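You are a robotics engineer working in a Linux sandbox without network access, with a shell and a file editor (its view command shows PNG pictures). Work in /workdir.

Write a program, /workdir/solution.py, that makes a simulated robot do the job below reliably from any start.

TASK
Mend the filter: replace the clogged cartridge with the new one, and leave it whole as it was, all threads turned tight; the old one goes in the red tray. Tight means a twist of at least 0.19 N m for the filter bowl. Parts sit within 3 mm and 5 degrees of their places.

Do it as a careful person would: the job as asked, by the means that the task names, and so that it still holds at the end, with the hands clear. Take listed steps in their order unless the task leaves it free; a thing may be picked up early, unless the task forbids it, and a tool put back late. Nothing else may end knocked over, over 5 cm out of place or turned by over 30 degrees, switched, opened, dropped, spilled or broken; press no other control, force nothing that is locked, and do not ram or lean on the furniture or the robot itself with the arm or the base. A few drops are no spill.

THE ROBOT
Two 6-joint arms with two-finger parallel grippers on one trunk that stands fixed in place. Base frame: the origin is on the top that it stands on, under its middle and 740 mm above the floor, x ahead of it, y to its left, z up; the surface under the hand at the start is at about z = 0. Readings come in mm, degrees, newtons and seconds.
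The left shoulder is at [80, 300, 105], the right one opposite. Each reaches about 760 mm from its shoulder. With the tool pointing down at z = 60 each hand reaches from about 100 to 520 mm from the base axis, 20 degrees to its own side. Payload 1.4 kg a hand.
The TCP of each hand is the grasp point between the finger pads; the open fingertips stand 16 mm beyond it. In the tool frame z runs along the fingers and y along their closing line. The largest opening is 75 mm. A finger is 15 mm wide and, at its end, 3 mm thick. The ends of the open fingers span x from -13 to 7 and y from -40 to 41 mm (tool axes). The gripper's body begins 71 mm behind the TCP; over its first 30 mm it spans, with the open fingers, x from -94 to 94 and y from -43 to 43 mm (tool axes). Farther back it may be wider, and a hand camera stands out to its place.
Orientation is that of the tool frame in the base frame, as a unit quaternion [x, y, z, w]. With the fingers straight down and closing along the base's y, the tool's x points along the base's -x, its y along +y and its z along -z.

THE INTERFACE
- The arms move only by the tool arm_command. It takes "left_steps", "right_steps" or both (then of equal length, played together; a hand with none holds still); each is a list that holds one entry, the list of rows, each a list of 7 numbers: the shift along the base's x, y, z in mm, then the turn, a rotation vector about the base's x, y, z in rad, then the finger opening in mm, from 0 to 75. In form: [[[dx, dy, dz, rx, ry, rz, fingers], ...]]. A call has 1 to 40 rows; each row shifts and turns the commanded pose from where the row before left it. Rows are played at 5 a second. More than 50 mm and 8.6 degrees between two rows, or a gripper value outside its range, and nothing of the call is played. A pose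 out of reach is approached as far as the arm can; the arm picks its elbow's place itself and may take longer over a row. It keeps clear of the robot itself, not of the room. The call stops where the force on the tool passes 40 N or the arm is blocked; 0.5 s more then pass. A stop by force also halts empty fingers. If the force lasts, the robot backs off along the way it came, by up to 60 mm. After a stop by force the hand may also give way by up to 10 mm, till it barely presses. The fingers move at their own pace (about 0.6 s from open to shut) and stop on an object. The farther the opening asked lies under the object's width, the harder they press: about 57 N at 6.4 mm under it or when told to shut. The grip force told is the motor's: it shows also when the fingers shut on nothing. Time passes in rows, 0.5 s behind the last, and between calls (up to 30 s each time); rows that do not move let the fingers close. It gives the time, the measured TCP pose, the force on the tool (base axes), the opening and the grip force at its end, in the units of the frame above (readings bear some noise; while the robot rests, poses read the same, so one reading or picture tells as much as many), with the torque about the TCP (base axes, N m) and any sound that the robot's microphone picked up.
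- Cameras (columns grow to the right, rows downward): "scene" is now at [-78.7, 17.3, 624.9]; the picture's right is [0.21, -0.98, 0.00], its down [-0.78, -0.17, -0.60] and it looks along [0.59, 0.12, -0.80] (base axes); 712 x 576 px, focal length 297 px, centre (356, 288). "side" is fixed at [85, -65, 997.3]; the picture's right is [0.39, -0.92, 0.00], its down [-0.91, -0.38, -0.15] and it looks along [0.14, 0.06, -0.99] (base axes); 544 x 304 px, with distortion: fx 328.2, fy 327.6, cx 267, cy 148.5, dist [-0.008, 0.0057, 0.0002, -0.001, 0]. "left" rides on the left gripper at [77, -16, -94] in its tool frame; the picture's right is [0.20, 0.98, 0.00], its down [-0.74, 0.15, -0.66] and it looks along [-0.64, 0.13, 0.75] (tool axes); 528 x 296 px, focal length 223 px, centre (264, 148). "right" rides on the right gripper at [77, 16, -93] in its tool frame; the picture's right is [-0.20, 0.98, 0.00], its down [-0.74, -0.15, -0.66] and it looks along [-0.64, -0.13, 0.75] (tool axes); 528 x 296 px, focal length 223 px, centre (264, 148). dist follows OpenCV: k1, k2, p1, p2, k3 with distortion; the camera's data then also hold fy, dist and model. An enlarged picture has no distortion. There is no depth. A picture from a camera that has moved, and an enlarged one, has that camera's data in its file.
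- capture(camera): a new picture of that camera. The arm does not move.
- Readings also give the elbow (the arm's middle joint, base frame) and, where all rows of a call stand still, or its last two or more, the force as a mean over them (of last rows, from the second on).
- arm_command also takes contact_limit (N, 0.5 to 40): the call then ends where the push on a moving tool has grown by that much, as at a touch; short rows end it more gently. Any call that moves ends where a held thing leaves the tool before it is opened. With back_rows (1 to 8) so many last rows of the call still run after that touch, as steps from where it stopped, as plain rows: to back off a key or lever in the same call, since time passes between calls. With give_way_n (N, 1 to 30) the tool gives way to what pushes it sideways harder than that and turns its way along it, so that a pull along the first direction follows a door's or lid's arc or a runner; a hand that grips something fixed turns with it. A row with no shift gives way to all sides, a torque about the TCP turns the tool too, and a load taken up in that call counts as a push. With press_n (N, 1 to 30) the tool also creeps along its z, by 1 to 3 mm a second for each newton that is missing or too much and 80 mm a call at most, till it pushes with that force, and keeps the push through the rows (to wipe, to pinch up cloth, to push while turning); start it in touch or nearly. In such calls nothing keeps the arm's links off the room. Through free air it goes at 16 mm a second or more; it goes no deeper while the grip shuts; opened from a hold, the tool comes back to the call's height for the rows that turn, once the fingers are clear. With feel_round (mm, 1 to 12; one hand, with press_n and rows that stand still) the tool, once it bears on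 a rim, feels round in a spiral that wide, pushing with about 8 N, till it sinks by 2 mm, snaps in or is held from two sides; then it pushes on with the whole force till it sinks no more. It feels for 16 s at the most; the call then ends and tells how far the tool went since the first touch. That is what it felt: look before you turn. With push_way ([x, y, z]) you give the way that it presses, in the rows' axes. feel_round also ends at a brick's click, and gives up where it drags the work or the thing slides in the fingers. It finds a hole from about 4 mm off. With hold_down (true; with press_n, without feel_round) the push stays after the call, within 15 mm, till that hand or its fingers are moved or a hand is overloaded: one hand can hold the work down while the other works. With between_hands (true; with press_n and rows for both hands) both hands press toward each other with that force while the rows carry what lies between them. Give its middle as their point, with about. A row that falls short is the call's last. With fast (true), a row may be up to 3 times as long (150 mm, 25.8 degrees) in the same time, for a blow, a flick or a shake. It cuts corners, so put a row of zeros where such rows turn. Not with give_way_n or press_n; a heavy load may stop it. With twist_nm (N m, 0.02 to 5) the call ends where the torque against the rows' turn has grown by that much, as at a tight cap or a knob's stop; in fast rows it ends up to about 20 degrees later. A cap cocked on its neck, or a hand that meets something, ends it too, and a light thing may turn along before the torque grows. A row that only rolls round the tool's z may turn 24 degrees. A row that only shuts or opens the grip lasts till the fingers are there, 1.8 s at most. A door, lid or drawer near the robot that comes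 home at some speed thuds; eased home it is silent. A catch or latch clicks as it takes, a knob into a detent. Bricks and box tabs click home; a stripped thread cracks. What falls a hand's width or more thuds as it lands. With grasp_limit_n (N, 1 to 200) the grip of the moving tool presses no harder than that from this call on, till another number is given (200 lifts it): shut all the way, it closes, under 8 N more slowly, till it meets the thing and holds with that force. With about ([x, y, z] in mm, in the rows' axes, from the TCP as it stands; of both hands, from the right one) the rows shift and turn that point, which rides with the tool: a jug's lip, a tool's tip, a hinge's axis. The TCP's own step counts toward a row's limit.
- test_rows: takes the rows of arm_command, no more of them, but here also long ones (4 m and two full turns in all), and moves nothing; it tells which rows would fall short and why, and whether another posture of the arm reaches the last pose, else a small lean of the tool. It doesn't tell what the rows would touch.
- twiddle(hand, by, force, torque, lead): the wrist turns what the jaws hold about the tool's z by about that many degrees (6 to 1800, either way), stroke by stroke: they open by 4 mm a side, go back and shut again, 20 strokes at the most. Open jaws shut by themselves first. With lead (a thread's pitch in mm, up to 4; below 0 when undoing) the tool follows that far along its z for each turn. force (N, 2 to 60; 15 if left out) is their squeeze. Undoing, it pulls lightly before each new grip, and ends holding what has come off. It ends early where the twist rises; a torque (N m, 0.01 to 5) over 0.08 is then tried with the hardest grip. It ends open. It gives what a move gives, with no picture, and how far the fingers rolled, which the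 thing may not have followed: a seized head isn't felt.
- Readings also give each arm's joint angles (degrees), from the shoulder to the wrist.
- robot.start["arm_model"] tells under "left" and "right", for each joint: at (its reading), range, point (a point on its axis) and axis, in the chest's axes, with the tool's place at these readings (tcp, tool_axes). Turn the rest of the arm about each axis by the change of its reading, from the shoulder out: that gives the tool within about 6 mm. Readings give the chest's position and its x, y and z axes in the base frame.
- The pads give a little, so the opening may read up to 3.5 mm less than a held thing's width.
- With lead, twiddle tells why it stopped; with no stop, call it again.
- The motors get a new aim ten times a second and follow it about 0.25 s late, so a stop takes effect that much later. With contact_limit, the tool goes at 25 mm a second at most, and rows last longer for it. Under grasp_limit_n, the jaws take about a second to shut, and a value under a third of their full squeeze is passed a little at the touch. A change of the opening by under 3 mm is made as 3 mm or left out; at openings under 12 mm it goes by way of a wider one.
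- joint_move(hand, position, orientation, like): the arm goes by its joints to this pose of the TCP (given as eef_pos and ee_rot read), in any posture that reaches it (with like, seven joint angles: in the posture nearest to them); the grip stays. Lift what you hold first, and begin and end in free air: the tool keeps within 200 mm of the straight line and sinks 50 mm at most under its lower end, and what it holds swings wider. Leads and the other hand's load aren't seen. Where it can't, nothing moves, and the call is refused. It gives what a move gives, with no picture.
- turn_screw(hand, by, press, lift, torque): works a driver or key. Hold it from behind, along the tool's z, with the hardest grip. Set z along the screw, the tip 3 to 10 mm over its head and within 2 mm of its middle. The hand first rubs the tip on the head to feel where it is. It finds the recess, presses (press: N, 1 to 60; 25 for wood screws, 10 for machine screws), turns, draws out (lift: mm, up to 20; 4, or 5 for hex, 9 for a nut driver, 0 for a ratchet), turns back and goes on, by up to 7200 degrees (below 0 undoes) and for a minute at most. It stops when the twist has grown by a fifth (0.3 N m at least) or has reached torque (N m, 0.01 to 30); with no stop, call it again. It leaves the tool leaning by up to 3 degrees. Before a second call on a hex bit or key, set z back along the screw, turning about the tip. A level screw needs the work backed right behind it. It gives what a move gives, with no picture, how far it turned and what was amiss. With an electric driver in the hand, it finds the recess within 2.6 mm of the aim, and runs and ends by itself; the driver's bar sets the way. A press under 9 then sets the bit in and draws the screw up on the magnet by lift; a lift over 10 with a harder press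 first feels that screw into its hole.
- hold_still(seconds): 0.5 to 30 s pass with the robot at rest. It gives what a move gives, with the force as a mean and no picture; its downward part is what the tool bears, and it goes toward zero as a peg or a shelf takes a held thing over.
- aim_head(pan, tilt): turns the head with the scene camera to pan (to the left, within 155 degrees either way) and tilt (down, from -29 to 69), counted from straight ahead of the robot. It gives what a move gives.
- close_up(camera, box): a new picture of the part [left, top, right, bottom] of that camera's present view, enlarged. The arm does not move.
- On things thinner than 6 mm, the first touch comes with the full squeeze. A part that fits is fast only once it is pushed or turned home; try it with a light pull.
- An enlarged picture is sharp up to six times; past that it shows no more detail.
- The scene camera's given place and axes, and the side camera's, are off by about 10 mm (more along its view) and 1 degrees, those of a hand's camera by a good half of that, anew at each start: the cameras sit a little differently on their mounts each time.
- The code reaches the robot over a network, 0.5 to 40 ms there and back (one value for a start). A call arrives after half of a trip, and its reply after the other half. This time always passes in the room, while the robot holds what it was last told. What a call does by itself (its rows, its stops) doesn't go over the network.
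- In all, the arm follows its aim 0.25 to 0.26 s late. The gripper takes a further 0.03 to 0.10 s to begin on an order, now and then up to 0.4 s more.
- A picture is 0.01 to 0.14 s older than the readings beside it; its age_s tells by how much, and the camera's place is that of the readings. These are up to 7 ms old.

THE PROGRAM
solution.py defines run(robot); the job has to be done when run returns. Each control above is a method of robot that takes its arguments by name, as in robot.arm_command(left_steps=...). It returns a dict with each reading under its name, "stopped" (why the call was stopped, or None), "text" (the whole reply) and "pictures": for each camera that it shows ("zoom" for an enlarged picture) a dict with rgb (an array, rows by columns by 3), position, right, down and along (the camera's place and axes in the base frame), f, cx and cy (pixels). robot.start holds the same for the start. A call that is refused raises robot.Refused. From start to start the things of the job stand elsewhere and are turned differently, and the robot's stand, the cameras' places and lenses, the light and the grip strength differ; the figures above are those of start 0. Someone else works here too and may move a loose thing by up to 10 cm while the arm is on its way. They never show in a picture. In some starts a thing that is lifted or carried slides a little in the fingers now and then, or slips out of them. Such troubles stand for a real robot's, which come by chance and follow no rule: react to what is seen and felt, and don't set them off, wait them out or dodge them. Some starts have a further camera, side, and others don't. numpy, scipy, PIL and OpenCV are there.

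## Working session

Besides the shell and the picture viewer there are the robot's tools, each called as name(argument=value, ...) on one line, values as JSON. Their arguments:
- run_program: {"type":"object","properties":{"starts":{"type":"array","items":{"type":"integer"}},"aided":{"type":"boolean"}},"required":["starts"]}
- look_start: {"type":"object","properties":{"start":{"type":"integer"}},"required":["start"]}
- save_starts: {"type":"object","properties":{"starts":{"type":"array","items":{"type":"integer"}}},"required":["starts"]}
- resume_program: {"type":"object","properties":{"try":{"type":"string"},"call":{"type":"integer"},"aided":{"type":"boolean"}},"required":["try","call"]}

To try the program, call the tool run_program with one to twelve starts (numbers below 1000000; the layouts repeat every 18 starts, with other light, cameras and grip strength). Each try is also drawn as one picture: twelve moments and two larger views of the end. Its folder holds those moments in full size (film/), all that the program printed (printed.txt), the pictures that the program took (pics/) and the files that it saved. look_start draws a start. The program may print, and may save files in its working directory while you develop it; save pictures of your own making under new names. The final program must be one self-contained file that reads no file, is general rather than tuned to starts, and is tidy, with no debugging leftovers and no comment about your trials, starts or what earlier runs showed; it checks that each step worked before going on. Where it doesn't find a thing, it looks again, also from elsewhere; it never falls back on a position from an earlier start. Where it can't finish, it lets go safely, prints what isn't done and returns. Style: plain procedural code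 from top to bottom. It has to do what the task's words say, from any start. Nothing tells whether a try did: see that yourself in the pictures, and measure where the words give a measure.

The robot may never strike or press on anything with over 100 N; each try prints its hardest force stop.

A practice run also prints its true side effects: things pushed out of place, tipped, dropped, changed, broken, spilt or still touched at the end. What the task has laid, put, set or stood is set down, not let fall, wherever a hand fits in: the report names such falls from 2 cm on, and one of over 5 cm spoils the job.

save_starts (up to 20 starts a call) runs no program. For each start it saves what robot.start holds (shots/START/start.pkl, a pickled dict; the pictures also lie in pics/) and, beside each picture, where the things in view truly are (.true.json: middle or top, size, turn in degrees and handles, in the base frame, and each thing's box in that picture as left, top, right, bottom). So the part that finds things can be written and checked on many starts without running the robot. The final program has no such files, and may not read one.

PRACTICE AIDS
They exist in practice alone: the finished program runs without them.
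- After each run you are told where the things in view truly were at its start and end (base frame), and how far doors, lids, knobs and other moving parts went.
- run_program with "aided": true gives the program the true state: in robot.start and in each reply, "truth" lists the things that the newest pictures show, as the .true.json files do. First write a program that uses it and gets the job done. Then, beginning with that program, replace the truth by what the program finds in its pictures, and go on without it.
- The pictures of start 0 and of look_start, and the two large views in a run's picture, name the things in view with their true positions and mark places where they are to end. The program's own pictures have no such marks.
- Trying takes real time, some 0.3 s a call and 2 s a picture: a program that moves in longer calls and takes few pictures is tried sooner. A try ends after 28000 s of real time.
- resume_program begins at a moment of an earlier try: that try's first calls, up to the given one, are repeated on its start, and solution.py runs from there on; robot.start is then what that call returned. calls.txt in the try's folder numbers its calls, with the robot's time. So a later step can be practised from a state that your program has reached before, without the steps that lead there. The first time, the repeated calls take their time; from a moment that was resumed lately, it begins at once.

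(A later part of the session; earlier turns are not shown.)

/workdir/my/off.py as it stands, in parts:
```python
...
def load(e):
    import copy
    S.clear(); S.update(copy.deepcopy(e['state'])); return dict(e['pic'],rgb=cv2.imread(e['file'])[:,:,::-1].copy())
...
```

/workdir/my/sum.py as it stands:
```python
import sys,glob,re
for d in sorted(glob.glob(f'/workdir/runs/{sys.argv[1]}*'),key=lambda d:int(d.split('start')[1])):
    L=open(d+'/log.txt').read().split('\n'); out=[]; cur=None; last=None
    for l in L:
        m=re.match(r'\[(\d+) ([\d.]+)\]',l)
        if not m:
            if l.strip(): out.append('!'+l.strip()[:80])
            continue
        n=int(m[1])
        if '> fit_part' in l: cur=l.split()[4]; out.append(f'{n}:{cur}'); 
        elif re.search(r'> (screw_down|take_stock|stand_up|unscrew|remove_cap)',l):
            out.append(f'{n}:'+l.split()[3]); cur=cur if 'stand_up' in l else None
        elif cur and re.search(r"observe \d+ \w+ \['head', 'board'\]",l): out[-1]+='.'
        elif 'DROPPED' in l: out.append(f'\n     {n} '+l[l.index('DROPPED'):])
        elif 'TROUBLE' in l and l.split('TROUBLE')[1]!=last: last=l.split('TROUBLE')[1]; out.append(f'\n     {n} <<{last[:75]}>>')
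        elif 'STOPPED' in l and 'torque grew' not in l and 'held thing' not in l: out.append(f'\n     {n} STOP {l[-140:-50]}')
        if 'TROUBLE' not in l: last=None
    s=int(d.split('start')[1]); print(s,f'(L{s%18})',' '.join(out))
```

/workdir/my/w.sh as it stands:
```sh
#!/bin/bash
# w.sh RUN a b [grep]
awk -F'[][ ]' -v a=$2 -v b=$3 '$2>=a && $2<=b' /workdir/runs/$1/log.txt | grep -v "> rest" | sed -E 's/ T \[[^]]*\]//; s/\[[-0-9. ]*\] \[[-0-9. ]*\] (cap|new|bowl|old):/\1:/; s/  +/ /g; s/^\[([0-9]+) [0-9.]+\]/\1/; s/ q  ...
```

run_program(starts=[319,320,322,400,401,402,403,404,405,406,407,408], aided=true)

```text
start 319: the program ran to its end; ended at 572 s after 400 calls; force stops 0; side effects: none; picture: runs/056_start319/film.png
truly, at the start (base frame, mm): new cartridge middle [150.0, -200.0, 16.0], turned 85.0 degrees; centring cap middle [300.0, -50.0, 126.0], turned -90.0 degrees; filter bowl middle [300.0, -50.0, 98.0], turned -90.0 degrees; clogged cartridge middle [300.0, -50.0, 91.0], turned -90.0 degrees; scrap tray top [310.0, 155.0, 16.0], turned -90.0 degrees; yellow t-shirt middle [526.0, 406.0, 35.0], its own corners (two of the hem, then the upper outer ends) [[622.0, 420.0, 2.0], [535.0, 440.0, 2.0], [450.0, 473.0, 1.0], [565.0, 319.0, 1.0]], the middle of its top edge [440.0, 356.0, 9.0], 22% lying open; red tray middle [310.0, 155.0, 27.0], turned -90.0 degrees; teal t-shirt middle [439.0, -458.0, 29.0], its own corners (two of the hem, then the upper outer ends) [[493.0, -442.0, 1.0], [481.0, -505.0, 1.0], [447.0, -558.0, 2.0], [394.0, -442.0, 1.0]], the middle of its top edge [444.0, -512.0, 27.0], 21% lying open; filter parts board middle [345.0, -50.0, 12.0], turned -90.0 degrees; filter head middle [300.0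, -50.0, 42.0], turned -90.0 degrees; filter leaflet middle [623.0, -50.0, 133.0], turned -92.0 degrees
truly, at the end (base frame, mm): new cartridge middle [300.0, -50.0, 91.0], turned 45.0 degrees; centring cap middle [299.0, -50.0, 126.0], turned -52.0 degrees; filter bowl middle [300.0, -50.0, 98.0], turned -61.0 degrees; clogged cartridge middle [308.0, 156.0, 51.0], turned 89.0 degrees; scrap tray top [310.0, 155.0, 16.0], turned -90.0 degrees; teal t-shirt middle [439.0, -458.0, 29.0], its own corners (two of the hem, then the upper outer ends) [[493.0, -442.0, 1.0], [481.0, -505.0, 1.0], [447.0, -558.0, 2.0], [394.0, -442.0, 1.0]], the middle of its top edge [444.0, -512.0, 27.0], 21% lying open; red tray middle [310.0, 155.0, 27.0], turned -90.0 degrees; yellow t-shirt middle [526.0, 406.0, 35.0], its own corners (two of the hem, then the upper outer ends) [[622.0, 420.0, 2.0], [535.0, 440.0, 2.0], [450.0, 473.0, 1.0], [565.0, 319.0, 1.0]], the middle of its top edge [440.0, 356.0, 9.0], 22% lying open; filter head middle [300.0, -50.0, 42.0], turned -90.0 degrees; filter parts board middle [345.0, -50.0, 12.0], turned -90.0 degrees
The filter is mended.

start 320: the program ran to its end; ended at 525 s after 347 calls; force stops 0; side effects: none; picture: runs/056_start320/film.png
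truly, at the start (base frame, mm): new cartridge middle [242.0, -97.0, 47.0], turned -29.0 degrees; centring cap middle [300.0, 50.0, 126.0], turned -90.0 degrees; filter bowl middle [300.0, 50.0, 98.0], turned -90.0 degrees; clogged cartridge middle [300.0, 50.0, 91.0], turned -90.0 degrees; scrap tray top [310.0, 255.0, 16.0], turned -90.0 degrees; teal t-shirt middle [439.0, -358.0, 29.0], its own corners (two of the hem, then the upper outer ends) [[493.0, -342.0, 1.0], [481.0, -405.0, 1.0], [447.0, -458.0, 2.0], [394.0, -342.0, 1.0]], the middle of its top edge [444.0, -412.0, 27.0], 21% lying open; red tray middle [310.0, 255.0, 27.0], turned -90.0 degrees; yellow t-shirt middle [526.0, 506.0, 35.0], its own corners (two of the hem, then the upper outer ends) [[622.0, 520.0, 2.0], [535.0, 540.0, 2.0], [450.0, 573.0, 1.0], [565.0, 419.0, 1.0]], the middle of its top edge [440.0, 456.0, 9.0], 22% lying open; filter parts board middle [345.0, 50.0, 12.0], turned -90.0 degrees; filter head middle [300.0, 50.0, 42.0], turned -90.0 degrees; filter leaflet middle [626.0, 70.0, 133.0], turned -92.0 degrees
truly, at the end (base frame, mm): new cartridge middle [300.0, 51.0, 91.0], turned -23.0 degrees; centring cap middle [299.0, 50.0, 126.0], turned -90.0 degrees; filter bowl middle [300.0, 50.0, 98.0], turned -64.0 degrees; clogged cartridge middle [309.0, 257.0, 51.0], turned 141.0 degrees; scrap tray top [310.0, 255.0, 16.0], turned -90.0 degrees; red tray middle [310.0, 255.0, 27.0], turned -90.0 degrees; teal t-shirt middle [439.0, -358.0, 29.0], its own corners (two of the hem, then the upper outer ends) [[493.0, -342.0, 1.0], [481.0, -405.0, 1.0], [447.0, -458.0, 2.0], [394.0, -342.0, 1.0]], the middle of its top edge [444.0, -412.0, 27.0], 21% lying open; yellow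 t-shirt middle [526.0, 506.0, 35.0], its own corners (two of the hem, then the upper outer ends) [[622.0, 520.0, 2.0], [535.0, 540.0, 2.0], [450.0, 573.0, 1.0], [565.0, 419.0, 1.0]], the middle of its top edge [440.0, 456.0, 9.0], 22% lying open; filter head middle [300.0, 50.0, 42.0], turned -90.0 degrees; filter parts board middle [345.0, 50.0, 12.0], turned -90.0 degrees
The filter is mended.

start 322: the program ran to its end; ended at 537 s after 389 calls; force stops 0; side effects: none; picture: runs/056_start322/film.png
truly, at the start (base frame, mm): new cartridge middle [321.0, -231.0, 47.0], turned -40.0 degrees; centring cap middle [250.0, -100.0, 126.0], turned -90.0 degrees; filter bowl middle [250.0, -100.0, 98.0], turned -90.0 degrees; clogged cartridge middle [250.0, -100.0, 91.0], turned -90.0 degrees; scrap tray top [260.0, 105.0, 16.0], turned -90.0 degrees; yellow t-shirt middle [476.0, 356.0, 35.0], its own corners (two of the hem, then the upper outer ends) [[572.0, 370.0, 2.0], [485.0, 390.0, 2.0], [400.0, 423.0, 1.0], [515.0, 269.0, 1.0]], the middle of its top edge [390.0, 306.0, 9.0], 22% lying open; teal t-shirt middle [389.0, -508.0, 29.0], its own corners (two of the hem, then the upper outer ends) [[443.0, -492.0, 1.0], [431.0, -555.0, 1.0], [397.0, -608.0, 2.0], [344.0, -492.0, 1.0]], the middle of its top edge [394.0, -562.0, 27.0], 21% lying open; filter parts board middle [295.0, -100.0, 12.0], turned -90.0 degrees; red tray middle [260.0, 105.0, 27.0], turned -90.0 degrees; filter head middle [250.0, -100.0, 42.0], turned -90.0 degrees; filter leaflet middle [582.0, -94.0, 133.0], turned -91.0 degrees
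truly, at the end (base frame, mm): new cartridge middle [250.0, -100.0, 91.0], turned -3.0 degrees; centring cap middle [250.0, -100.0, 126.0], turned -87.0 degrees; filter bowl middle [250.0, -100.0, 98.0], turned -59.0 degrees; clogged cartridge middle [257.0, 105.0, 51.0], turned 74.0 degrees; scrap tray top [260.0, 105.0, 16.0], turned -90.0 degrees; teal t-shirt middle [389.0, -508.0, 29.0], its own corners (two of the hem, then the upper outer ends) [[443.0, -492.0, 1.0], [431.0, -555.0, 1.0], [397.0, -608.0, 2.0], [344.0, -492.0, 1.0]], the middle of its top edge [394.0, -562.0, 27.0], 21% lying open; yellow t-shirt middle [476.0, 356.0, 35.0], its own corners (two of the hem, then the upper outer ends) [[572.0, 370.0, 2.0], [485.0, 390.0, 2.0], [400.0, 423.0, 1.0], [515.0, 269.0, 1.0]], the middle of its top edge [390.0, 306.0, 9.0], 22% lying open; red tray middle [260.0, 105.0, 27.0], turned -90.0 degrees; filter head middle [250.0, -100.0, 42.0], turned -90.0 degrees; filter parts board middle [295.0, -100.0, 12.0], turned -90.0 degrees; filter leaflet middle [582.0, -94.0, 133.0], turned -91.0 degrees
The filter is mended.

start 400: the program ran to its end; ended at 495 s after 350 calls; force stops 0; side effects: none; picture: runs/056_start400/film.png
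truly, at the start (base frame, mm): new cartridge middle [191.0, -172.0, 47.0], turned -142.0 degrees; centring cap middle [250.0, -50.0, 126.0], turned -90.0 degrees; filter bowl middle [250.0, -50.0, 98.0], turned -90.0 degrees; clogged cartridge middle [250.0, -50.0, 91.0], turned -90.0 degrees; scrap tray top [260.0, 155.0, 16.0], turned -90.0 degrees; yellow t-shirt middle [476.0, 406.0, 35.0], its own corners (two of the hem, then the upper outer ends) [[572.0, 420.0, 2.0], [485.0, 440.0, 2.0], [400.0, 473.0, 1.0], [515.0, 319.0, 1.0]], the middle of its top edge [390.0, 356.0, 9.0], 22% lying open; teal t-shirt middle [389.0, -458.0, 29.0], its own corners (two of the hem, then the upper outer ends) [[443.0, -442.0, 1.0], [431.0, -505.0, 1.0], [397.0, -558.0, 2.0], [344.0, -442.0, 1.0]], the middle of its top edge [394.0, -512.0, 27.0], 21% lying open; red tray middle [260.0, 155.0, 27.0], turned -90.0 degrees; filter parts board middle [295.0, -50.0, 12.0], turned -90.0 degrees; filter leaflet middle [572.0, -61.0, 133.0], turned -92.0 degrees; filter head middle [250.0, -50.0, 42.0], turned -90.0 degrees
truly, at the end (base frame, mm): new cartridge middle [250.0, -51.0, 91.0], turned -135.0 degrees; centring cap middle [250.0, -51.0, 126.0], turned -90.0 degrees; filter bowl middle [250.0, -50.0, 98.0], turned -68.0 degrees; clogged cartridge middle [261.0, 155.0, 51.0], turned 115.0 degrees; scrap tray top [260.0, 155.0, 16.0], turned -90.0 degrees; teal t-shirt middle [389.0, -458.0, 29.0], its own corners (two of the hem, then the upper outer ends) [[443.0, -442.0, 1.0], [431.0, -505.0, 1.0], [397.0, -558.0, 2.0], [344.0, -442.0, 1.0]], the middle of its top edge [394.0, -512.0, 27.0], 21% lying open; yellow t-shirt middle [476.0, 406.0, 35.0], its own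 corners (two of the hem, then the upper outer ends) [[572.0, 420.0, 2.0], [485.0, 440.0, 2.0], [400.0, 473.0, 1.0], [515.0, 319.0, 1.0]], the middle of its top edge [390.0, 356.0, 9.0], 22% lying open; red tray middle [260.0, 155.0, 27.0], turned -90.0 degrees; filter head middle [250.0, -50.0, 42.0], turned -90.0 degrees; filter parts board middle [295.0, -50.0, 12.0], turned -90.0 degrees; filter leaflet middle [572.0, -61.0, 133.0], turned -92.0 degrees
The filter is mended.

start 401: the program ran to its end; ended at 515 s after 357 calls; force stops 0; side effects: none; picture: runs/056_start401/film.png
truly, at the start (base frame, mm): new cartridge middle [343.0, -153.0, 47.0], turned 153.0 degrees; centring cap middle [250.0, -50.0, 126.0], turned -90.0 degrees; filter bowl middle [250.0, -50.0, 98.0], turned -90.0 degrees; clogged cartridge middle [250.0, -50.0, 91.0], turned -90.0 degrees; scrap tray top [260.0, 155.0, 16.0], turned -90.0 degrees; yellow t-shirt middle [476.0, 406.0, 35.0], its own corners (two of the hem, then the upper outer ends) [[572.0, 420.0, 2.0], [485.0, 440.0, 2.0], [400.0, 473.0, 1.0], [515.0, 319.0, 1.0]], the middle of its top edge [390.0, 356.0, 9.0], 22% lying open; teal t-shirt middle [389.0, -458.0, 29.0], its own corners (two of the hem, then the upper outer ends) [[443.0, -442.0, 1.0], [431.0, -505.0, 1.0], [397.0, -558.0, 2.0], [344.0, -442.0, 1.0]], the middle of its top edge [394.0, -512.0, 27.0], 21% lying open; red tray middle [260.0, 155.0, 27.0], turned -90.0 degrees; filter parts board middle [295.0, -50.0, 12.0], turned -90.0 degrees; filter leaflet middle [572.0, -48.0, 133.0], turned -87.0 degrees; filter head middle [250.0, -50.0, 42.0], turned -90.0 degrees
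truly, at the end (base frame, mm): new cartridge middle [250.0, -49.0, 91.0], turned 179.0 degrees; centring cap middle [250.0, -49.0, 126.0], turned -90.0 degrees; filter bowl middle [250.0, -50.0, 98.0], turned -69.0 degrees; clogged cartridge middle [262.0, 155.0, 51.0], turned 117.0 degrees; scrap tray top [260.0, 155.0, 16.0], turned -90.0 degrees; teal t-shirt middle [389.0, -458.0, 29.0], its own corners (two of the hem, then the upper outer ends) [[443.0, -442.0, 1.0], [431.0, -505.0, 1.0], [397.0, -558.0, 2.0], [344.0, -442.0, 1.0]], the middle of its top edge [394.0, -512.0, 27.0], 21% lying open; yellow t-shirt middle [476.0, 406.0, 35.0], its own corners (two of the hem, then the upper outer ends) [[572.0, 420.0, 2.0], [485.0, 440.0, 2.0], [400.0, 473.0, 1.0], [515.0, 319.0, 1.0]], the middle of its top edge [390.0, 356.0, 9.0], 22% lying open; red tray middle [260.0, 155.0, 27.0], turned -90.0 degrees; filter head middle [250.0, -50.0, 42.0], turned -90.0 degrees; filter parts board middle [295.0, -50.0, 12.0], turned -90.0 degrees; filter leaflet middle [572.0, -48.0, 133.0], turned -87.0 degrees
The filter is mended.

start 402: the program ran to its end; ended at 496 s after 344 calls; force stops 0; side effects: none; picture: runs/056_start402/film.png
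truly, at the start (base frame, mm): new cartridge middle [259.0, -150.0, 47.0], turned -80.0 degrees; centring cap middle [300.0, 0.0, 126.0], turned -90.0 degrees; filter bowl middle [300.0, 0.0, 98.0], turned -90.0 degrees; clogged cartridge middle [300.0, 0.0, 91.0], turned -90.0 degrees; scrap tray top [310.0, 205.0, 16.0], turned -90.0 degrees; teal t-shirt middle [439.0, -408.0, 29.0], its own corners (two of the hem, then the upper outer ends) [[493.0, -392.0, 1.0], [481.0, -455.0, 1.0], [447.0, -508.0, 2.0], [394.0, -392.0, 1.0]], the middle of its top edge [444.0, -462.0, 27.0], 21% lying open; red tray middle [310.0, 205.0, 27.0], turned -90.0 degrees; yellow t-shirt middle [526.0, 456.0, 35.0], its own corners (two of the hem, then the upper outer ends) [[622.0, 470.0, 2.0], [535.0, 490.0, 2.0], [450.0, 523.0, 1.0], [565.0, 369.0, 1.0]], the middle of its top edge [440.0, 406.0, 9.0], 22% lying open; filter parts board middle [345.0, 0.0, 12.0], turned -90.0 degrees; filter head middle [300.0, 0.0, 42.0], turned -90.0 degrees; filter leaflet middle [612.0, -3.0, 133.0], turned -91.0 degrees
truly, at the end (base frame, mm): new cartridge middle [301.0, 0.0, 91.0], turned -66.0 degrees; centring cap middle [300.0, 0.0, 126.0], turned -89.0 degrees; filter bowl middle [300.0, 0.0, 98.0], turned -66.0 degrees; clogged cartridge middle [309.0, 204.0, 51.0], turned 128.0 degrees; scrap tray top [310.0, 205.0, 16.0], turned -90.0 degrees; red tray middle [310.0, 205.0, 27.0], turned -90.0 degrees; teal t-shirt middle [439.0, -408.0, 29.0], its own corners (two of the hem, then the upper outer ends) [[493.0, -392.0, 1.0], [481.0, -455.0, 1.0], [447.0, -508.0, 2.0], [394.0, -392.0, 1.0]], the middle of its top edge [444.0, -462.0, 27.0], 21% lying open; yellow t-shirt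 middle [526.0, 456.0, 35.0], its own corners (two of the hem, then the upper outer ends) [[622.0, 470.0, 2.0], [535.0, 490.0, 2.0], [450.0, 523.0, 1.0], [565.0, 369.0, 1.0]], the middle of its top edge [440.0, 406.0, 9.0], 22% lying open; filter head middle [300.0, 0.0, 42.0], turned -90.0 degrees; filter parts board middle [345.0, 0.0, 12.0], turned -90.0 degrees
The filter is mended.

start 403: the program ran to its end; ended at 510 s after 349 calls; force stops 0; side effects: none; picture: runs/056_start403/film.png
truly, at the start (base frame, mm): new cartridge middle [246.0, -207.0, 47.0], turned 12.0 degrees; centring cap middle [250.0, 50.0, 126.0], turned -90.0 degrees; filter bowl middle [250.0, 50.0, 98.0], turned -90.0 degrees; clogged cartridge middle [250.0, 50.0, 91.0], turned -90.0 degrees; scrap tray top [260.0, 255.0, 16.0], turned -90.0 degrees; teal t-shirt middle [389.0, -358.0, 29.0], its own corners (two of the hem, then the upper outer ends) [[443.0, -342.0, 1.0], [431.0, -405.0, 1.0], [397.0, -458.0, 2.0], [344.0, -342.0, 1.0]], the middle of its top edge [394.0, -412.0, 27.0], 21% lying open; red tray middle [260.0, 255.0, 27.0], turned -90.0 degrees; yellow t-shirt middle [476.0, 506.0, 35.0], its own corners (two of the hem, then the upper outer ends) [[572.0, 520.0, 2.0], [485.0, 540.0, 2.0], [400.0, 573.0, 1.0], [515.0, 419.0, 1.0]], the middle of its top edge [390.0, 456.0, 9.0], 22% lying open; filter parts board middle [295.0, 50.0, 12.0], turned -90.0 degrees; filter head middle [250.0, 50.0, 42.0], turned -90.0 degrees; filter leaflet middle [567.0, 43.0, 133.0], turned -89.0 degrees
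truly, at the end (base frame, mm): new cartridge middle [250.0, 50.0, 91.0], turned 47.0 degrees; centring cap middle [250.0, 49.0, 126.0], turned -91.0 degrees; filter bowl middle [250.0, 49.0, 98.0], turned -63.0 degrees; clogged cartridge middle [260.0, 256.0, 51.0], turned 107.0 degrees; scrap tray top [260.0, 255.0, 16.0], turned -90.0 degrees; teal t-shirt middle [389.0, -358.0, 29.0], its own corners (two of the hem, then the upper outer ends) [[443.0, -342.0, 1.0], [431.0, -405.0, 1.0], [397.0, -458.0, 2.0], [344.0, -342.0, 1.0]], the middle of its top edge [394.0, -412.0, 27.0], 21% lying open; red tray middle [260.0, 255.0, 27.0], turned -90.0 degrees; yellow t-shirt middle [476.0, 506.0, 35.0], its own corners (two of the hem, then the upper outer ends) [[572.0, 520.0, 2.0], [485.0, 540.0, 2.0], [400.0, 573.0, 1.0], [515.0, 419.0, 1.0]], the middle of its top edge [390.0, 456.0, 9.0], 22% lying open; filter head middle [250.0, 49.0, 42.0], turned -90.0 degrees; filter parts board middle [295.0, 50.0, 12.0], turned -90.0 degrees; filter leaflet middle [567.0, 43.0, 133.0], turned -89.0 degrees
The filter is mended.

start 404: the program ran to its end; ended at 517 s after 362 calls; force stops 0; side effects: none; picture: runs/056_start404/film.png
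truly, at the start (base frame, mm): new cartridge middle [168.0, -225.0, 47.0], turned -125.0 degrees; centring cap middle [250.0, -50.0, 126.0], turned -90.0 degrees; filter bowl middle [250.0, -50.0, 98.0], turned -90.0 degrees; clogged cartridge middle [250.0, -50.0, 91.0], turned -90.0 degrees; scrap tray top [260.0, 155.0, 16.0], turned -90.0 degrees; yellow t-shirt middle [476.0, 406.0, 35.0], its own corners (two of the hem, then the upper outer ends) [[572.0, 420.0, 2.0], [485.0, 440.0, 2.0], [400.0, 473.0, 1.0], [515.0, 319.0, 1.0]], the middle of its top edge [390.0, 356.0, 9.0], 22% lying open; teal t-shirt middle [389.0, -458.0, 29.0], its own corners (two of the hem, then the upper outer ends) [[443.0, -442.0, 1.0], [431.0, -505.0, 1.0], [397.0, -558.0, 2.0], [344.0, -442.0, 1.0]], the middle of its top edge [394.0, -512.0, 27.0], 21% lying open; red tray middle [260.0, 155.0, 27.0], turned -90.0 degrees; filter leaflet middle [562.0, -69.0, 133.0], turned -85.0 degrees; filter parts board middle [295.0, -50.0, 12.0], turned -90.0 degrees; filter head middle [250.0, -50.0, 42.0], turned -90.0 degrees
truly, at the end (base frame, mm): new cartridge middle [251.0, -50.0, 91.0], turned -150.0 degrees; centring cap middle [251.0, -50.0, 126.0], turned -10.0 degrees; filter bowl middle [250.0, -49.0, 98.0], turned -64.0 degrees; clogged cartridge middle [258.0, 154.0, 51.0], turned 116.0 degrees; scrap tray top [260.0, 155.0, 16.0], turned -90.0 degrees; teal t-shirt middle [389.0, -458.0, 29.0], its own corners (two of the hem, then the upper outer ends) [[443.0, -442.0, 1.0], [431.0, -505.0, 1.0], [397.0, -558.0, 2.0], [344.0, -442.0, 1.0]], the middle of its top edge [394.0, -512.0, 27.0], 21% lying open; yellow t-shirt middle [476.0, 406.0, 35.0], its own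 corners (two of the hem, then the upper outer ends) [[572.0, 420.0, 2.0], [485.0, 440.0, 2.0], [400.0, 473.0, 1.0], [515.0, 319.0, 1.0]], the middle of its top edge [390.0, 356.0, 9.0], 22% lying open; red tray middle [260.0, 155.0, 27.0], turned -90.0 degrees; filter head middle [250.0, -49.0, 42.0], turned -90.0 degrees; filter parts board middle [295.0, -50.0, 12.0], turned -90.0 degrees; filter leaflet middle [562.0, -69.0, 133.0], turned -85.0 degrees
The filter is mended.

start 405: the program ran to its end; ended at 515 s after 356 calls; force stops 0; side effects: none; picture: runs/056_start405/film.png
truly, at the start (base frame, mm): new cartridge middle [167.0, -242.0, 47.0], turned -33.0 degrees; centring cap middle [250.0, -50.0, 126.0], turned -90.0 degrees; filter bowl middle [250.0, -50.0, 98.0], turned -90.0 degrees; clogged cartridge middle [250.0, -50.0, 91.0], turned -90.0 degrees; scrap tray top [260.0, 155.0, 16.0], turned -90.0 degrees; yellow t-shirt middle [476.0, 406.0, 35.0], its own corners (two of the hem, then the upper outer ends) [[572.0, 420.0, 2.0], [485.0, 440.0, 2.0], [400.0, 473.0, 1.0], [515.0, 319.0, 1.0]], the middle of its top edge [390.0, 356.0, 9.0], 22% lying open; teal t-shirt middle [389.0, -458.0, 29.0], its own corners (two of the hem, then the upper outer ends) [[443.0, -442.0, 1.0], [431.0, -505.0, 1.0], [397.0, -558.0, 2.0], [344.0, -442.0, 1.0]], the middle of its top edge [394.0, -512.0, 27.0], 21% lying open; red tray middle [260.0, 155.0, 27.0], turned -90.0 degrees; filter parts board middle [295.0, -50.0, 12.0], turned -90.0 degrees; filter head middle [250.0, -50.0, 42.0], turned -90.0 degrees; filter leaflet middle [568.0, -30.0, 133.0], turned -88.0 degrees
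truly, at the end (base frame, mm): new cartridge middle [250.0, -50.0, 91.0], turned 7.0 degrees; centring cap middle [249.0, -50.0, 126.0], turned -89.0 degrees; filter bowl middle [250.0, -50.0, 98.0], turned -71.0 degrees; clogged cartridge middle [262.0, 156.0, 51.0], turned 87.0 degrees; scrap tray top [260.0, 155.0, 16.0], turned -90.0 degrees; teal t-shirt middle [389.0, -458.0, 29.0], its own corners (two of the hem, then the upper outer ends) [[443.0, -442.0, 1.0], [431.0, -505.0, 1.0], [397.0, -558.0, 2.0], [344.0, -442.0, 1.0]], the middle of its top edge [394.0, -512.0, 27.0], 21% lying open; yellow t-shirt middle [476.0, 406.0, 35.0], its own corners (two of the hem, then the upper outer ends) [[572.0, 420.0, 2.0], [485.0, 440.0, 2.0], [400.0, 473.0, 1.0], [515.0, 319.0, 1.0]], the middle of its top edge [390.0, 356.0, 9.0], 22% lying open; red tray middle [260.0, 155.0, 27.0], turned -90.0 degrees; filter head middle [250.0, -50.0, 42.0], turned -90.0 degrees; filter parts board middle [295.0, -50.0, 12.0], turned -90.0 degrees
The filter is mended.

start 406: the program ran to its end; ended at 6852 s after 1503 calls; force stops 0; side effects: filter bowl on the floor; picture: runs/056_start406/film.png
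truly, at the start (base frame, mm): new cartridge middle [295.0, -272.0, 47.0], turned 99.0 degrees; centring cap middle [250.0, -100.0, 126.0], turned -90.0 degrees; filter bowl middle [250.0, -100.0, 98.0], turned -90.0 degrees; clogged cartridge middle [250.0, -100.0, 91.0], turned -90.0 degrees; scrap tray top [260.0, 105.0, 16.0], turned -90.0 degrees; yellow t-shirt middle [476.0, 356.0, 35.0], its own corners (two of the hem, then the upper outer ends) [[572.0, 370.0, 2.0], [485.0, 390.0, 2.0], [400.0, 423.0, 1.0], [515.0, 269.0, 1.0]], the middle of its top edge [390.0, 306.0, 9.0], 22% lying open; teal t-shirt middle [389.0, -508.0, 29.0], its own corners (two of the hem, then the upper outer ends) [[443.0, -492.0, 1.0], [431.0, -555.0, 1.0], [397.0, -608.0, 2.0], [344.0, -492.0, 1.0]], the middle of its top edge [394.0, -562.0, 27.0], 21% lying open; filter parts board middle [295.0, -100.0, 12.0], turned -90.0 degrees; red tray middle [260.0, 105.0, 27.0], turned -90.0 degrees; filter leaflet middle [565.0, -94.0, 133.0], turned -92.0 degrees; filter head middle [250.0, -100.0, 42.0], turned -90.0 degrees
truly, at the end (base frame, mm): new cartridge middle [250.0, -101.0, 91.0], turned 145.0 degrees; centring cap middle [249.0, -101.0, 126.0], turned -89.0 degrees; filter bowl middle [234.0, -639.0, -712.0], turned 121.0 degrees; clogged cartridge middle [258.0, 106.0, 51.0], turned 73.0 degrees; scrap tray top [260.0, 105.0, 16.0], turned -90.0 degrees; yellow t-shirt middle [476.0, 356.0, 35.0], its own corners (two of the hem, then the upper outer ends) [[572.0, 370.0, 2.0], [485.0, 390.0, 2.0], [400.0, 423.0, 1.0], [515.0, 269.0, 1.0]], the middle of its top edge [390.0, 306.0, 9.0], 22% lying open; teal t-shirt middle [389.0, -508.0, 29.0], its own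 corners (two of the hem, then the upper outer ends) [[443.0, -492.0, 1.0], [431.0, -555.0, 1.0], [397.0, -608.0, 2.0], [344.0, -492.0, 1.0]], the middle of its top edge [394.0, -562.0, 27.0], 21% lying open; red tray middle [260.0, 105.0, 27.0], turned -90.0 degrees; filter head middle [250.0, -100.0, 42.0], turned -90.0 degrees; filter parts board middle [295.0, -100.0, 12.0], turned -90.0 degrees; filter leaflet middle [565.0, -94.0, 133.0], turned -92.0 degrees
stopped in row 18 (right hand): the held thing left the tool; the commanded pose is now the measured one
the bowl slipped out of the fingers
the bowl was not found
the bowl was not found
the bowl was not found
the bowl is not where it was
the bowl was not found
the bowl was not found
the bowl was not found
the bowl was not found
the bowl is not where it was
the bowl was not found
the bowl was not found
the bowl was not found
the bowl was not found
the bowl is not where it was
the bowl is not where it was
the bowl is not where it was
Not done: the bowl screwed tight

start 407: the program ran to its end; ended at 526 s after 376 calls; force stops 0; side effects: none; picture: runs/056_start407/film.png
truly, at the start (base frame, mm): new cartridge middle [387.0, -163.0, 47.0], turned 82.0 degrees; centring cap middle [300.0, 0.0, 126.0], turned -90.0 degrees; filter bowl middle [300.0, 0.0, 98.0], turned -90.0 degrees; clogged cartridge middle [300.0, 0.0, 91.0], turned -90.0 degrees; scrap tray top [310.0, 205.0, 16.0], turned -90.0 degrees; teal t-shirt middle [439.0, -408.0, 29.0], its own corners (two of the hem, then the upper outer ends) [[493.0, -392.0, 1.0], [481.0, -455.0, 1.0], [447.0, -508.0, 2.0], [394.0, -392.0, 1.0]], the middle of its top edge [444.0, -462.0, 27.0], 21% lying open; red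 tray middle [310.0, 205.0, 27.0], turned -90.0 degrees; yellow t-shirt middle [526.0, 456.0, 35.0], its own corners (two of the hem, then the upper outer ends) [[622.0, 470.0, 2.0], [535.0, 490.0, 2.0], [450.0, 523.0, 1.0], [565.0, 369.0, 1.0]], the middle of its top edge [440.0, 406.0, 9.0], 22% lying open; filter parts board middle [345.0, 0.0, 12.0], turned -90.0 degrees; filter head middle [300.0, 0.0, 42.0], turned -90.0 degrees; filter leaflet middle [620.0, -7.0, 133.0], turned -92.0 degrees
truly, at the end (base frame, mm): new cartridge middle [300.0, 0.0, 91.0], turned 112.0 degrees; centring cap middle [300.0, 0.0, 126.0], turned -61.0 degrees; filter bowl middle [301.0, 1.0, 98.0], turned -59.0 degrees; clogged cartridge middle [309.0, 205.0, 51.0], turned 118.0 degrees; scrap tray top [310.0, 205.0, 16.0], turned -90.0 degrees; teal t-shirt middle [439.0, -408.0, 29.0], its own corners (two of the hem, then the upper outer ends) [[493.0, -392.0, 1.0], [481.0, -455.0, 1.0], [447.0, -508.0, 2.0], [394.0, -392.0, 1.0]], the middle of its top edge [444.0, -462.0, 27.0], 21% lying open; red tray middle [310.0, 205.0, 27.0], turned -90.0 degrees; yellow t-shirt middle [526.0, 456.0, 35.0], its own corners (two of the hem, then the upper outer ends) [[622.0, 470.0, 2.0], [535.0, 490.0, 2.0], [450.0, 523.0, 1.0], [565.0, 369.0, 1.0]], the middle of its top edge [440.0, 406.0, 9.0], 22% lying open; filter head middle [301.0, 1.0, 42.0], turned -90.0 degrees; filter parts board middle [345.0, 0.0, 12.0], turned -90.0 degrees
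something is in the way
The filter is mended.

start 408: the program ran to its end; ended at 520 s after 357 calls; force stops 0; side effects: none; picture: runs/056_start408/film.png
truly, at the start (base frame, mm): new cartridge middle [218.0, -180.0, 47.0], turned -71.0 degrees; centring cap middle [300.0, 0.0, 126.0], turned -90.0 degrees; filter bowl middle [300.0, 0.0, 98.0], turned -90.0 degrees; clogged cartridge middle [300.0, 0.0, 91.0], turned -90.0 degrees; scrap tray top [310.0, 205.0, 16.0], turned -90.0 degrees; teal t-shirt middle [439.0, -408.0, 29.0], its own corners (two of the hem, then the upper outer ends) [[493.0, -392.0, 1.0], [481.0, -455.0, 1.0], [447.0, -508.0, 2.0], [394.0, -392.0, 1.0]], the middle of its top edge [444.0, -462.0, 27.0], 21% lying open; red tray middle [310.0, 205.0, 27.0], turned -90.0 degrees; yellow t-shirt middle [526.0, 456.0, 35.0], its own corners (two of the hem, then the upper outer ends) [[622.0, 470.0, 2.0], [535.0, 490.0, 2.0], [450.0, 523.0, 1.0], [565.0, 369.0, 1.0]], the middle of its top edge [440.0, 406.0, 9.0], 22% lying open; filter parts board middle [345.0, 0.0, 12.0], turned -90.0 degrees; filter head middle [300.0, 0.0, 42.0], turned -90.0 degrees; filter leaflet middle [621.0, -19.0, 133.0], turned -93.0 degrees
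truly, at the end (base frame, mm): new cartridge middle [301.0, 0.0, 91.0], turned -56.0 degrees; centring cap middle [301.0, -1.0, 126.0], turned -88.0 degrees; filter bowl middle [300.0, 0.0, 98.0], turned -89.0 degrees; clogged cartridge middle [309.0, 204.0, 51.0], turned 99.0 degrees; scrap tray top [310.0, 205.0, 16.0], turned -90.0 degrees; teal t-shirt middle [439.0, -408.0, 29.0], its own corners (two of the hem, then the upper outer ends) [[493.0, -392.0, 1.0], [481.0, -455.0, 1.0], [447.0, -508.0, 2.0], [394.0, -392.0, 1.0]], the middle of its top edge [444.0, -462.0, 27.0], 21% lying open; red tray middle [310.0, 205.0, 27.0], turned -90.0 degrees; yellow t-shirt middle [526.0, 456.0, 35.0], its own corners (two of the hem, then the upper outer ends) [[622.0, 470.0, 2.0], [535.0, 490.0, 2.0], [450.0, 523.0, 1.0], [565.0, 369.0, 1.0]], the middle of its top edge [440.0, 406.0, 9.0], 22% lying open; filter head middle [300.0, 0.0, 42.0], turned -90.0 degrees; filter parts board middle [345.0, 0.0, 12.0], turned -90.0 degrees
The filter is mended.
```

```bash
cd /workdir/my; python3 sum.py 056 | cut -c1-260 | grep -v "was not found\|not where it was" | head -40; echo; grep -n "held thing" ../runs/056_start406/log.txt | head -3 | cut -c1-200
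```

```text
319 (L13) 27:unscrew 132:remove_cap 194:new 194:stand_up...... 266:cap 266:stand_up... 303:bowl 303:stand_up... 331:screw_down 396:take_stock
320 (L14) 27:unscrew 121:remove_cap 184:new 184:stand_up... 211:cap 211:stand_up... 245:bowl 245:stand_up... 275:screw_down 343:take_stock
322 (L16) 27:unscrew 134:remove_cap 199:new 199:stand_up.... 233:cap 233:stand_up.... 292:bowl 292:stand_up... 322:screw_down 385:take_stock
400 (L4) 27:unscrew 128:remove_cap 192:new 192:stand_up... 218:cap 218:stand_up... 254:bowl 254:stand_up... 283:screw_down 346:take_stock
401 (L5) 27:unscrew 124:remove_cap 192:new 192:stand_up... 218:cap 218:stand_up... 258:bowl 258:stand_up... 288:screw_down 353:take_stock
402 (L6) 27:unscrew 120:remove_cap 184:new 184:stand_up... 210:cap 210:stand_up... 247:bowl 247:stand_up... 275:screw_down 340:take_stock
403 (L7) 27:unscrew 119:remove_cap 182:new 182:stand_up... 212:cap 212:stand_up... 252:bowl 252:stand_up... 280:screw_down 345:take_stock
404 (L8) 27:unscrew 127:remove_cap 192:new 192:stand_up... 221:cap 221:stand_up... 262:bowl 262:stand_up... 293:screw_down 358:take_stock
405 (L9) 27:unscrew 122:remove_cap 190:new 190:stand_up... 218:cap 218:stand_up... 256:bowl 256:stand_up... 288:screw_down 352:take_stock
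406 (L10) 27:unscrew 
     107 << stopped in row 18 (right hand): the held thing left the tool; the commande>> 107:take_stock 
     110 << the bowl slipped out of the fingers>> 110:take_stock 
407 (L11) 27:unscrew 126:remove_cap 187:new 187:stand_up... 213:cap 213:stand_up. 
     226 << something is in the way>> 226:take_stock 242:cap 242:stand_up... 279:bowl 279:stand_up... 308:screw_down 372:take_stock
408 (L12) 27:unscrew 123:remove_cap 181:new 181:stand_up... 209:cap 209:stand_up.... 256:bowl 256:stand_up... 288:screw_down 353:take_stock

101:[107 175.3]     STOPPED stopped in row 18 (right hand): the held thing left the tool; the commanded pose is now the measured one
102:[107 175.3]     TEXT ['heard: thud', 'stopped in row 18 (right hand): the held thing left the tool; the commanded pose is now the measured one']
103:[107 179.9]     TROUBLE stopped in row 18 (right hand): the held thing left the tool; the commanded pose is now the measured one
```

```bash
cd /workdir/my; for s in 408 405; do echo == $s; awk '/> screw_down/{f=1} f' ../runs/056_start$s/log.txt | grep -E "set_fingers|STOPPED|\['bowl'\]" | tail -9 | sed -E 's/  +/ /g' | cut -c1-230; done; ls ../runs/056_start408; tail -30 ../runs/056_start408/calls.txt | cut -c1-140
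```

```text
== 408
[331 475.0] set_fingers(1) right at [300.3 -10.7 96.9] off [-1.4 -0.3 0.9] [-0.3 -0.7 0.8] F [1.7, 0.9, 1.2] T [-0.02, 0.01, 0.02] w 75.0 0.1 q [45. 28. 76. 75. 88. 65.]
[334 481.6] set_fingers(1) right at [300.7 -10.2 97.2] off [-1.1 0.2 0. ] [ 0.2 -0.1 0.2] F [-0.1, 0.4, -0.4] T [0.01, -0.02, -0.06] w 54.5 34.6 q [ 57. 28. 75. 75. 87. -63.]
[336 492.1] set_fingers(1) right at [300.7 -11.2 95.5] off [-1. -0.8 -0.5] [-0.5 -0.6 0.7] F [0.6, 0.7, 1.2] T [0.0, -0.01, 0.01] w 75.0 0.1 q [45. 28. 76. 75. 88. 65.]
[339 498.8] set_fingers(1) right at [300.9 -10.9 98.8] off [-0.9 -0.5 1.6] [ 0.1 -0.3 0.2] F [-0.3, -1.9, -0.6] T [0.2, -0.17, -0.02] w 54.7 32.5 q [ 57. 28. 75. 75. 88. -63.]
[340 498.8] STOPPED stopped in row 19 (right hand): the torque grew by the amount asked; the commanded pose is now the measured one
[348 511.9] set_fingers(1) right at [300.6 -9.1 97.3] off [-1.1 1.3 1.3] [-0. -0.3 1.8] F [-0.3, 1.1, 0.6] T [-0.02, 0.0, 0.04] w 74.5 0.0 q [47. 32. 69. 77. 88. 39.]
[353 516.1] observe 353 right ['bowl'] share 0.54 [ 0.1 0. -0.1] [ 0. -0. -0.] bowl: est [-1.3 -0.6 98.2] tilt 0.4 ERR [-1.3 -0.6 0.2] true tilt 0
[353 516.1] observe 353 right ['bowl'] share 0.56 [0.1 0. 0. ] [0. 0. 0.] bowl: est [-1.7 -0.7 98.8] tilt 0.5 ERR [-1.7 -0.7 0.8] true tilt 0
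[353 516.1] observe 353 right ['bowl'] share 0.56 [0.1 0. 0.1] [0. 0. 0.] bowl: est [-1.9 -0.8 99.2] tilt 0.4 ERR [-1.9 -0.8 1.2] true tilt 0
== 405
[330 472.0] set_fingers(1) right at [258.2 -50.7 96.3] off [-0.5 0.6 0.3] [0.1 0. 1.3] F [-0.4, 0.1, 0.1] T [-0.03, -0.02, 0.0] w 75.0 0.0 q [45. 15. 95. 72. 91. 63.]
[333 478.5] set_fingers(1) right at [258.5 -51.3 97.6] off [-0.2 0.1 0.4] [-0. -0.4 0.6] F [0.6, -1.1, -0.6] T [-0.01, 0.04, 0.02] w 54.7 32.8 q [ 59. 14. 95. 72. 91. -62.]
[335 486.2] set_fingers(1) right at [256.6 -49.9 95.8] off [-2.1 1.4 -0.2] [0.1 0. 1.8] F [-0.1, 0.6, 0.5] T [0.04, 0.02, -0.02] w 74.7 0.1 q [45. 15. 95. 72. 91. 63.]
[338 492.9] set_fingers(1) right at [258.9 -51.5 96.7] off [ 0.2 -0.1 -0.5] [-0.1 -0.3 0.8] F [0.5, -0.4, 0.4] T [0.05, -0.01, -0.01] w 54.6 33.4 q [ 59. 14. 95. 72. 91. -62.]
[339 492.9] STOPPED stopped in row 21 (right hand): the torque grew by the amount asked; the commanded pose is now the measured one
[347 506.9] set_fingers(1) right at [256.3 -49.2 94.7] off [-2.4 2.1 -1.3] [0.2 0.2 2. ] F [-0.1, 1.3, -0.3] T [0.01, 0.03, 0.05] w 75.0 0.2 q [47. 17. 92. 73. 90. 45.]
[352 511.5] observe 352 right ['bowl'] share 0.75 [-0. -0.1 0.1] [-0. 0. -0.] bowl: est [ 0.3 1. 95.8] tilt 0.3 ERR [ 0.3 1. -2.2] true tilt 0
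[352 511.5] observe 352 right ['bowl'] share 0.71 [-0. -0.1 0.2] [-0. 0. -0.] bowl: est [ 0.1 0.8 96.3] tilt 0.2 ERR [ 0.1 0.8 -1.7] true tilt 0
[352 511.5] observe 352 right ['bowl'] share 0.43 [-0.1 -0.1 -0. ] [-0. -0. -0.] bowl: est [ 0.9 2.6 109.3] tilt 1.2 ERR [ 0.9 2.6 11.3] true tilt 0
calls.txt
dev.pkl
film
film.png
log.txt
pics
printed.txt
solution.py
328 464.3 s arm_command
329 465.8 s arm_command
330 473.9 s arm_command
331 475.0 s arm_command
332 479.2 s arm_command
333 479.9 s arm_command
334 481.6 s arm_command
335 490.9 s arm_command
336 492.1 s arm_command
337 496.4 s arm_command
338 497.1 s arm_command
339 498.8 s arm_command
340 505.1 s arm_command
341 506.2 s arm_command
342 506.9 s arm_command
343 507.7 s arm_command
344 508.4 s arm_command
345 509.1 s arm_command
346 509.8 s arm_command
347 510.8 s hold_still
348 511.9 s arm_command
349 513.7 s arm_command
350 514.8 s arm_command
351 516.1 s arm_command
352 516.1 s capture
353 516.2 s close_up
354 520.0 s arm_command
355 520.0 s close_up
356 520.1 s capture
357 520.3 s close_up
```

```bash
cd /workdir/my; cat > a5.py <<'E'
import pickle,glob,re,sys
for d in sorted(sum((glob.glob(f'/workdir/runs/{a}_*') for a in sys.argv[1:]),[])):
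    P=pickle.load(open(d+'/dev.pkl','rb'))['pics']; seq=[]
    for e in P:
        t=e['truth'].get('filter bowl')
        if t and t['centre'][2]>90 and t['centre'][2]<112:
            k=(round(t['centre'][2]),round(t['yaw']))
            if not seq or abs(seq[-1][0]-k[0])>1 or abs(seq[-1][1]-k[1])>2: seq.append(k)
    L=open(d+'/log.txt').read(); s=L[L.rfind('> screw_down'):] if '> screw_down' in L else ''
    q=re.findall(r'set_fingers.* w 7\d\.\d.* q \[.* (-?\d+)\.\]',s)
    print(d[-12:],seq,len(q),q[-1:] )
E
python3 a5.py 045 056 | cut -c1-170
```

```text
045_start306 [(98, -90), (107, -59), (100, -96), (93, 24), (107, -178), (98, -179)] 9 ['43']
045_start307 [(98, -90), (107, -60), (107, -57), (98, -58)] 9 ['52']
045_start308 [(98, -90), (107, -64), (98, -74)] 9 ['35']
045_start309 [(98, -90), (107, -63), (98, -64)] 9 ['-40']
045_start313 [(98, -90), (107, -64), (98, -63)] 9 ['-38']
045_start315 [(98, -90), (107, -69), (98, -71)] 9 ['44']
045_start316 [(98, -90), (108, -61), (98, -62)] 9 ['34']
045_start319 [(98, -90), (108, -61)] 0 []
045_start320 [(98, -90), (107, -67), (107, -38), (98, -39)] 9 ['-43']
045_start321 [(98, -90), (108, -58), (107, -61), (98, -62)] 9 ['41']
045_start322 [(98, -90), (107, -62), (100, -121), (95, 77), (103, 76), (107, -101), (98, -102)] 9 ['42']
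045_start323 [(98, -90), (107, -63), (98, -61)] 9 ['41']
056_start319 [(98, -90), (107, -62), (98, -61)] 9 ['36']
056_start320 [(98, -90), (107, -65), (98, -64)] 9 ['-36']
056_start322 [(98, -90), (107, -59), (98, -59)] 9 ['41']
056_start400 [(98, -90), (107, -68), (98, -68)] 9 ['34']
056_start401 [(98, -90), (107, -66), (107, -69), (98, -69)] 9 ['40']
056_start402 [(98, -90), (108, -65), (98, -66)] 9 ['38']
056_start403 [(98, -90), (107, -64), (98, -63)] 9 ['-37']
056_start404 [(98, -90), (107, -67), (107, -64), (98, -64)] 9 ['33']
056_start405 [(98, -90), (107, -70), (98, -71)] 9 ['45']
056_start406 [(98, -90), (107, -65)] 0 []
056_start407 [(98, -90), (107, -59), (98, -59)] 9 ['48']
056_start408 [(98, -90), (107, -64), (107, -89), (98, -89)] 9 ['39']
```

```bash
cd /workdir/my; ./w.sh 056_start406 94 112 . 190 | head -30; sed -n '104,110p' ../runs/056_start406/calls.txt; echo; ./w.sh 056_start407 213 228 "reach|TROUBLE|set_f|> " 170
```

```text
94 observe 94 right ['head', 'board'] share 1.00 [ 0. 0.4 -0.1] [ 0. -0. -0.]
94 > pick bowl 80
95 set_fingers(1) right at [ 245. -102. 182.6] off [-0.5 0.8 -1.3] [ 0. 0.3 -0.1] F [0.6, -0.3, -0.7] w 75.0 0.1
97 observe 97 right ['head', 'board'] share 0.98 [-0.9 -0.4 -0.5] [-0.2 0.3 0.1]
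98 observe 98 right ['bowl'] share 0.82 bowl: est [ 0.9 -0.6 106. ] tilt 0.3 ERR [ 0.9 -0.6 -1. ] true tilt 0
98 observe 98 right ['bowl'] share 0.82 bowl: est [ 0.9 -0.7 106.2] tilt 0.3 ERR [ 0.9 -0.7 -0.8] true tilt 0
98 observe 98 right ['bowl'] share 0.82 bowl: est [ 0.8 -0.7 106.4] tilt 0.2 ERR [ 0.8 -0.7 -0.6] true tilt 0
99 reach(1) right at [ 244.4 -105.9 171.5] off [-0.9 -1. 0.1] [ 0. -0.1 0.6] F [-1.4, -1.3, -2.2] w 75.0 0.1
100 reach(1) right at [ 244.3 -106.5 138.5] off [-1. -1.5 0.2] [-0.3 0. 0.4] F [0.9, -0.1, 0.4] w 75.0 0.1
102 reach(2) right at [ 245.3 -105.9 133.8] off [-0. -0.9 -0.5] [ 0. -0. 0.2] F [0.4, 1.1, 0.6] w 75.0 0.1
103 set_fingers(1) right at [ 244.6 -105.1 133.3] off [-0.6 -0.1 -1.1] [ 0.4 -0. 0.3] F [0.9, 0.7, 0.2] w 55.2 25.6
106 observe 106 right ['bowl'] share 0.75 bowl: est [ -0.8 -2.8 186.7] tilt 1.5 ERR [-0.8 -1.8 0.7] true tilt 1
106 > park bowl
106 > set_down bowl board
107 STOPPED stopped in row 18 (right hand): the held thing left the tool; the commanded pose is now the measured one
107 TEXT ['heard: thud', 'stopped in row 18 (right hand): the held thing left the tool; the commanded pose is now the measured one']
107 TROUBLE stopped in row 18 (right hand): the held thing left the tool; the commanded pose is now the measured one
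107 > take_stock
108 > park bowl
108 > set_down bowl board
109 TEXT ['heard: thud']
110 observe 110 right ['head', 'board'] share 1.00 [2.5 5.1 0.6] [-0. -0.6 0.4]
110 TROUBLE the bowl slipped out of the fingers
110 > take_stock
111 TEXT ['heard: thud']
111 set_fingers(1) right at [ 234. -367.8 110.2] off [ 0.2 -0.7 1. ] [0. 0.2 0.1] F [0.5, 0.5, 0.2] w 74.7 0.0
104 173.6 s arm_command
105 175.3 s arm_command
106 175.3 s close_up
107 179.9 s arm_command
108 180.9 s arm_command
109 182.5 s arm_command
110 182.6 s capture

213 > fit_part cap 118
213 > stand_up cap
213 > pick cap 30
214 set_fingers(1) right at [298.7 -10.9 167. ] off [-0.9 0.1 3.7] [ 0.6 -0.5 0.2] F [-0.2, -0.2, -0.6] w 66.2 0.0
220 reach(3) right at [ 237.9 -234.6 52.3] off [ 0.7 -0.3 -0.2] [ 0.3 -0.1 0. ] F [0.4, -0.2, 0.1] w 66.2 0.1
225 reach(5) right at [ 239.6 -233.6 38.9] off [2.4 0.7 3.4] [ 0.5 -1.2 0.1] F [-6.4, 0.8, 14.6] w 65.6 0.0
226 TROUBLE something is in the way
226 > take_stock
```

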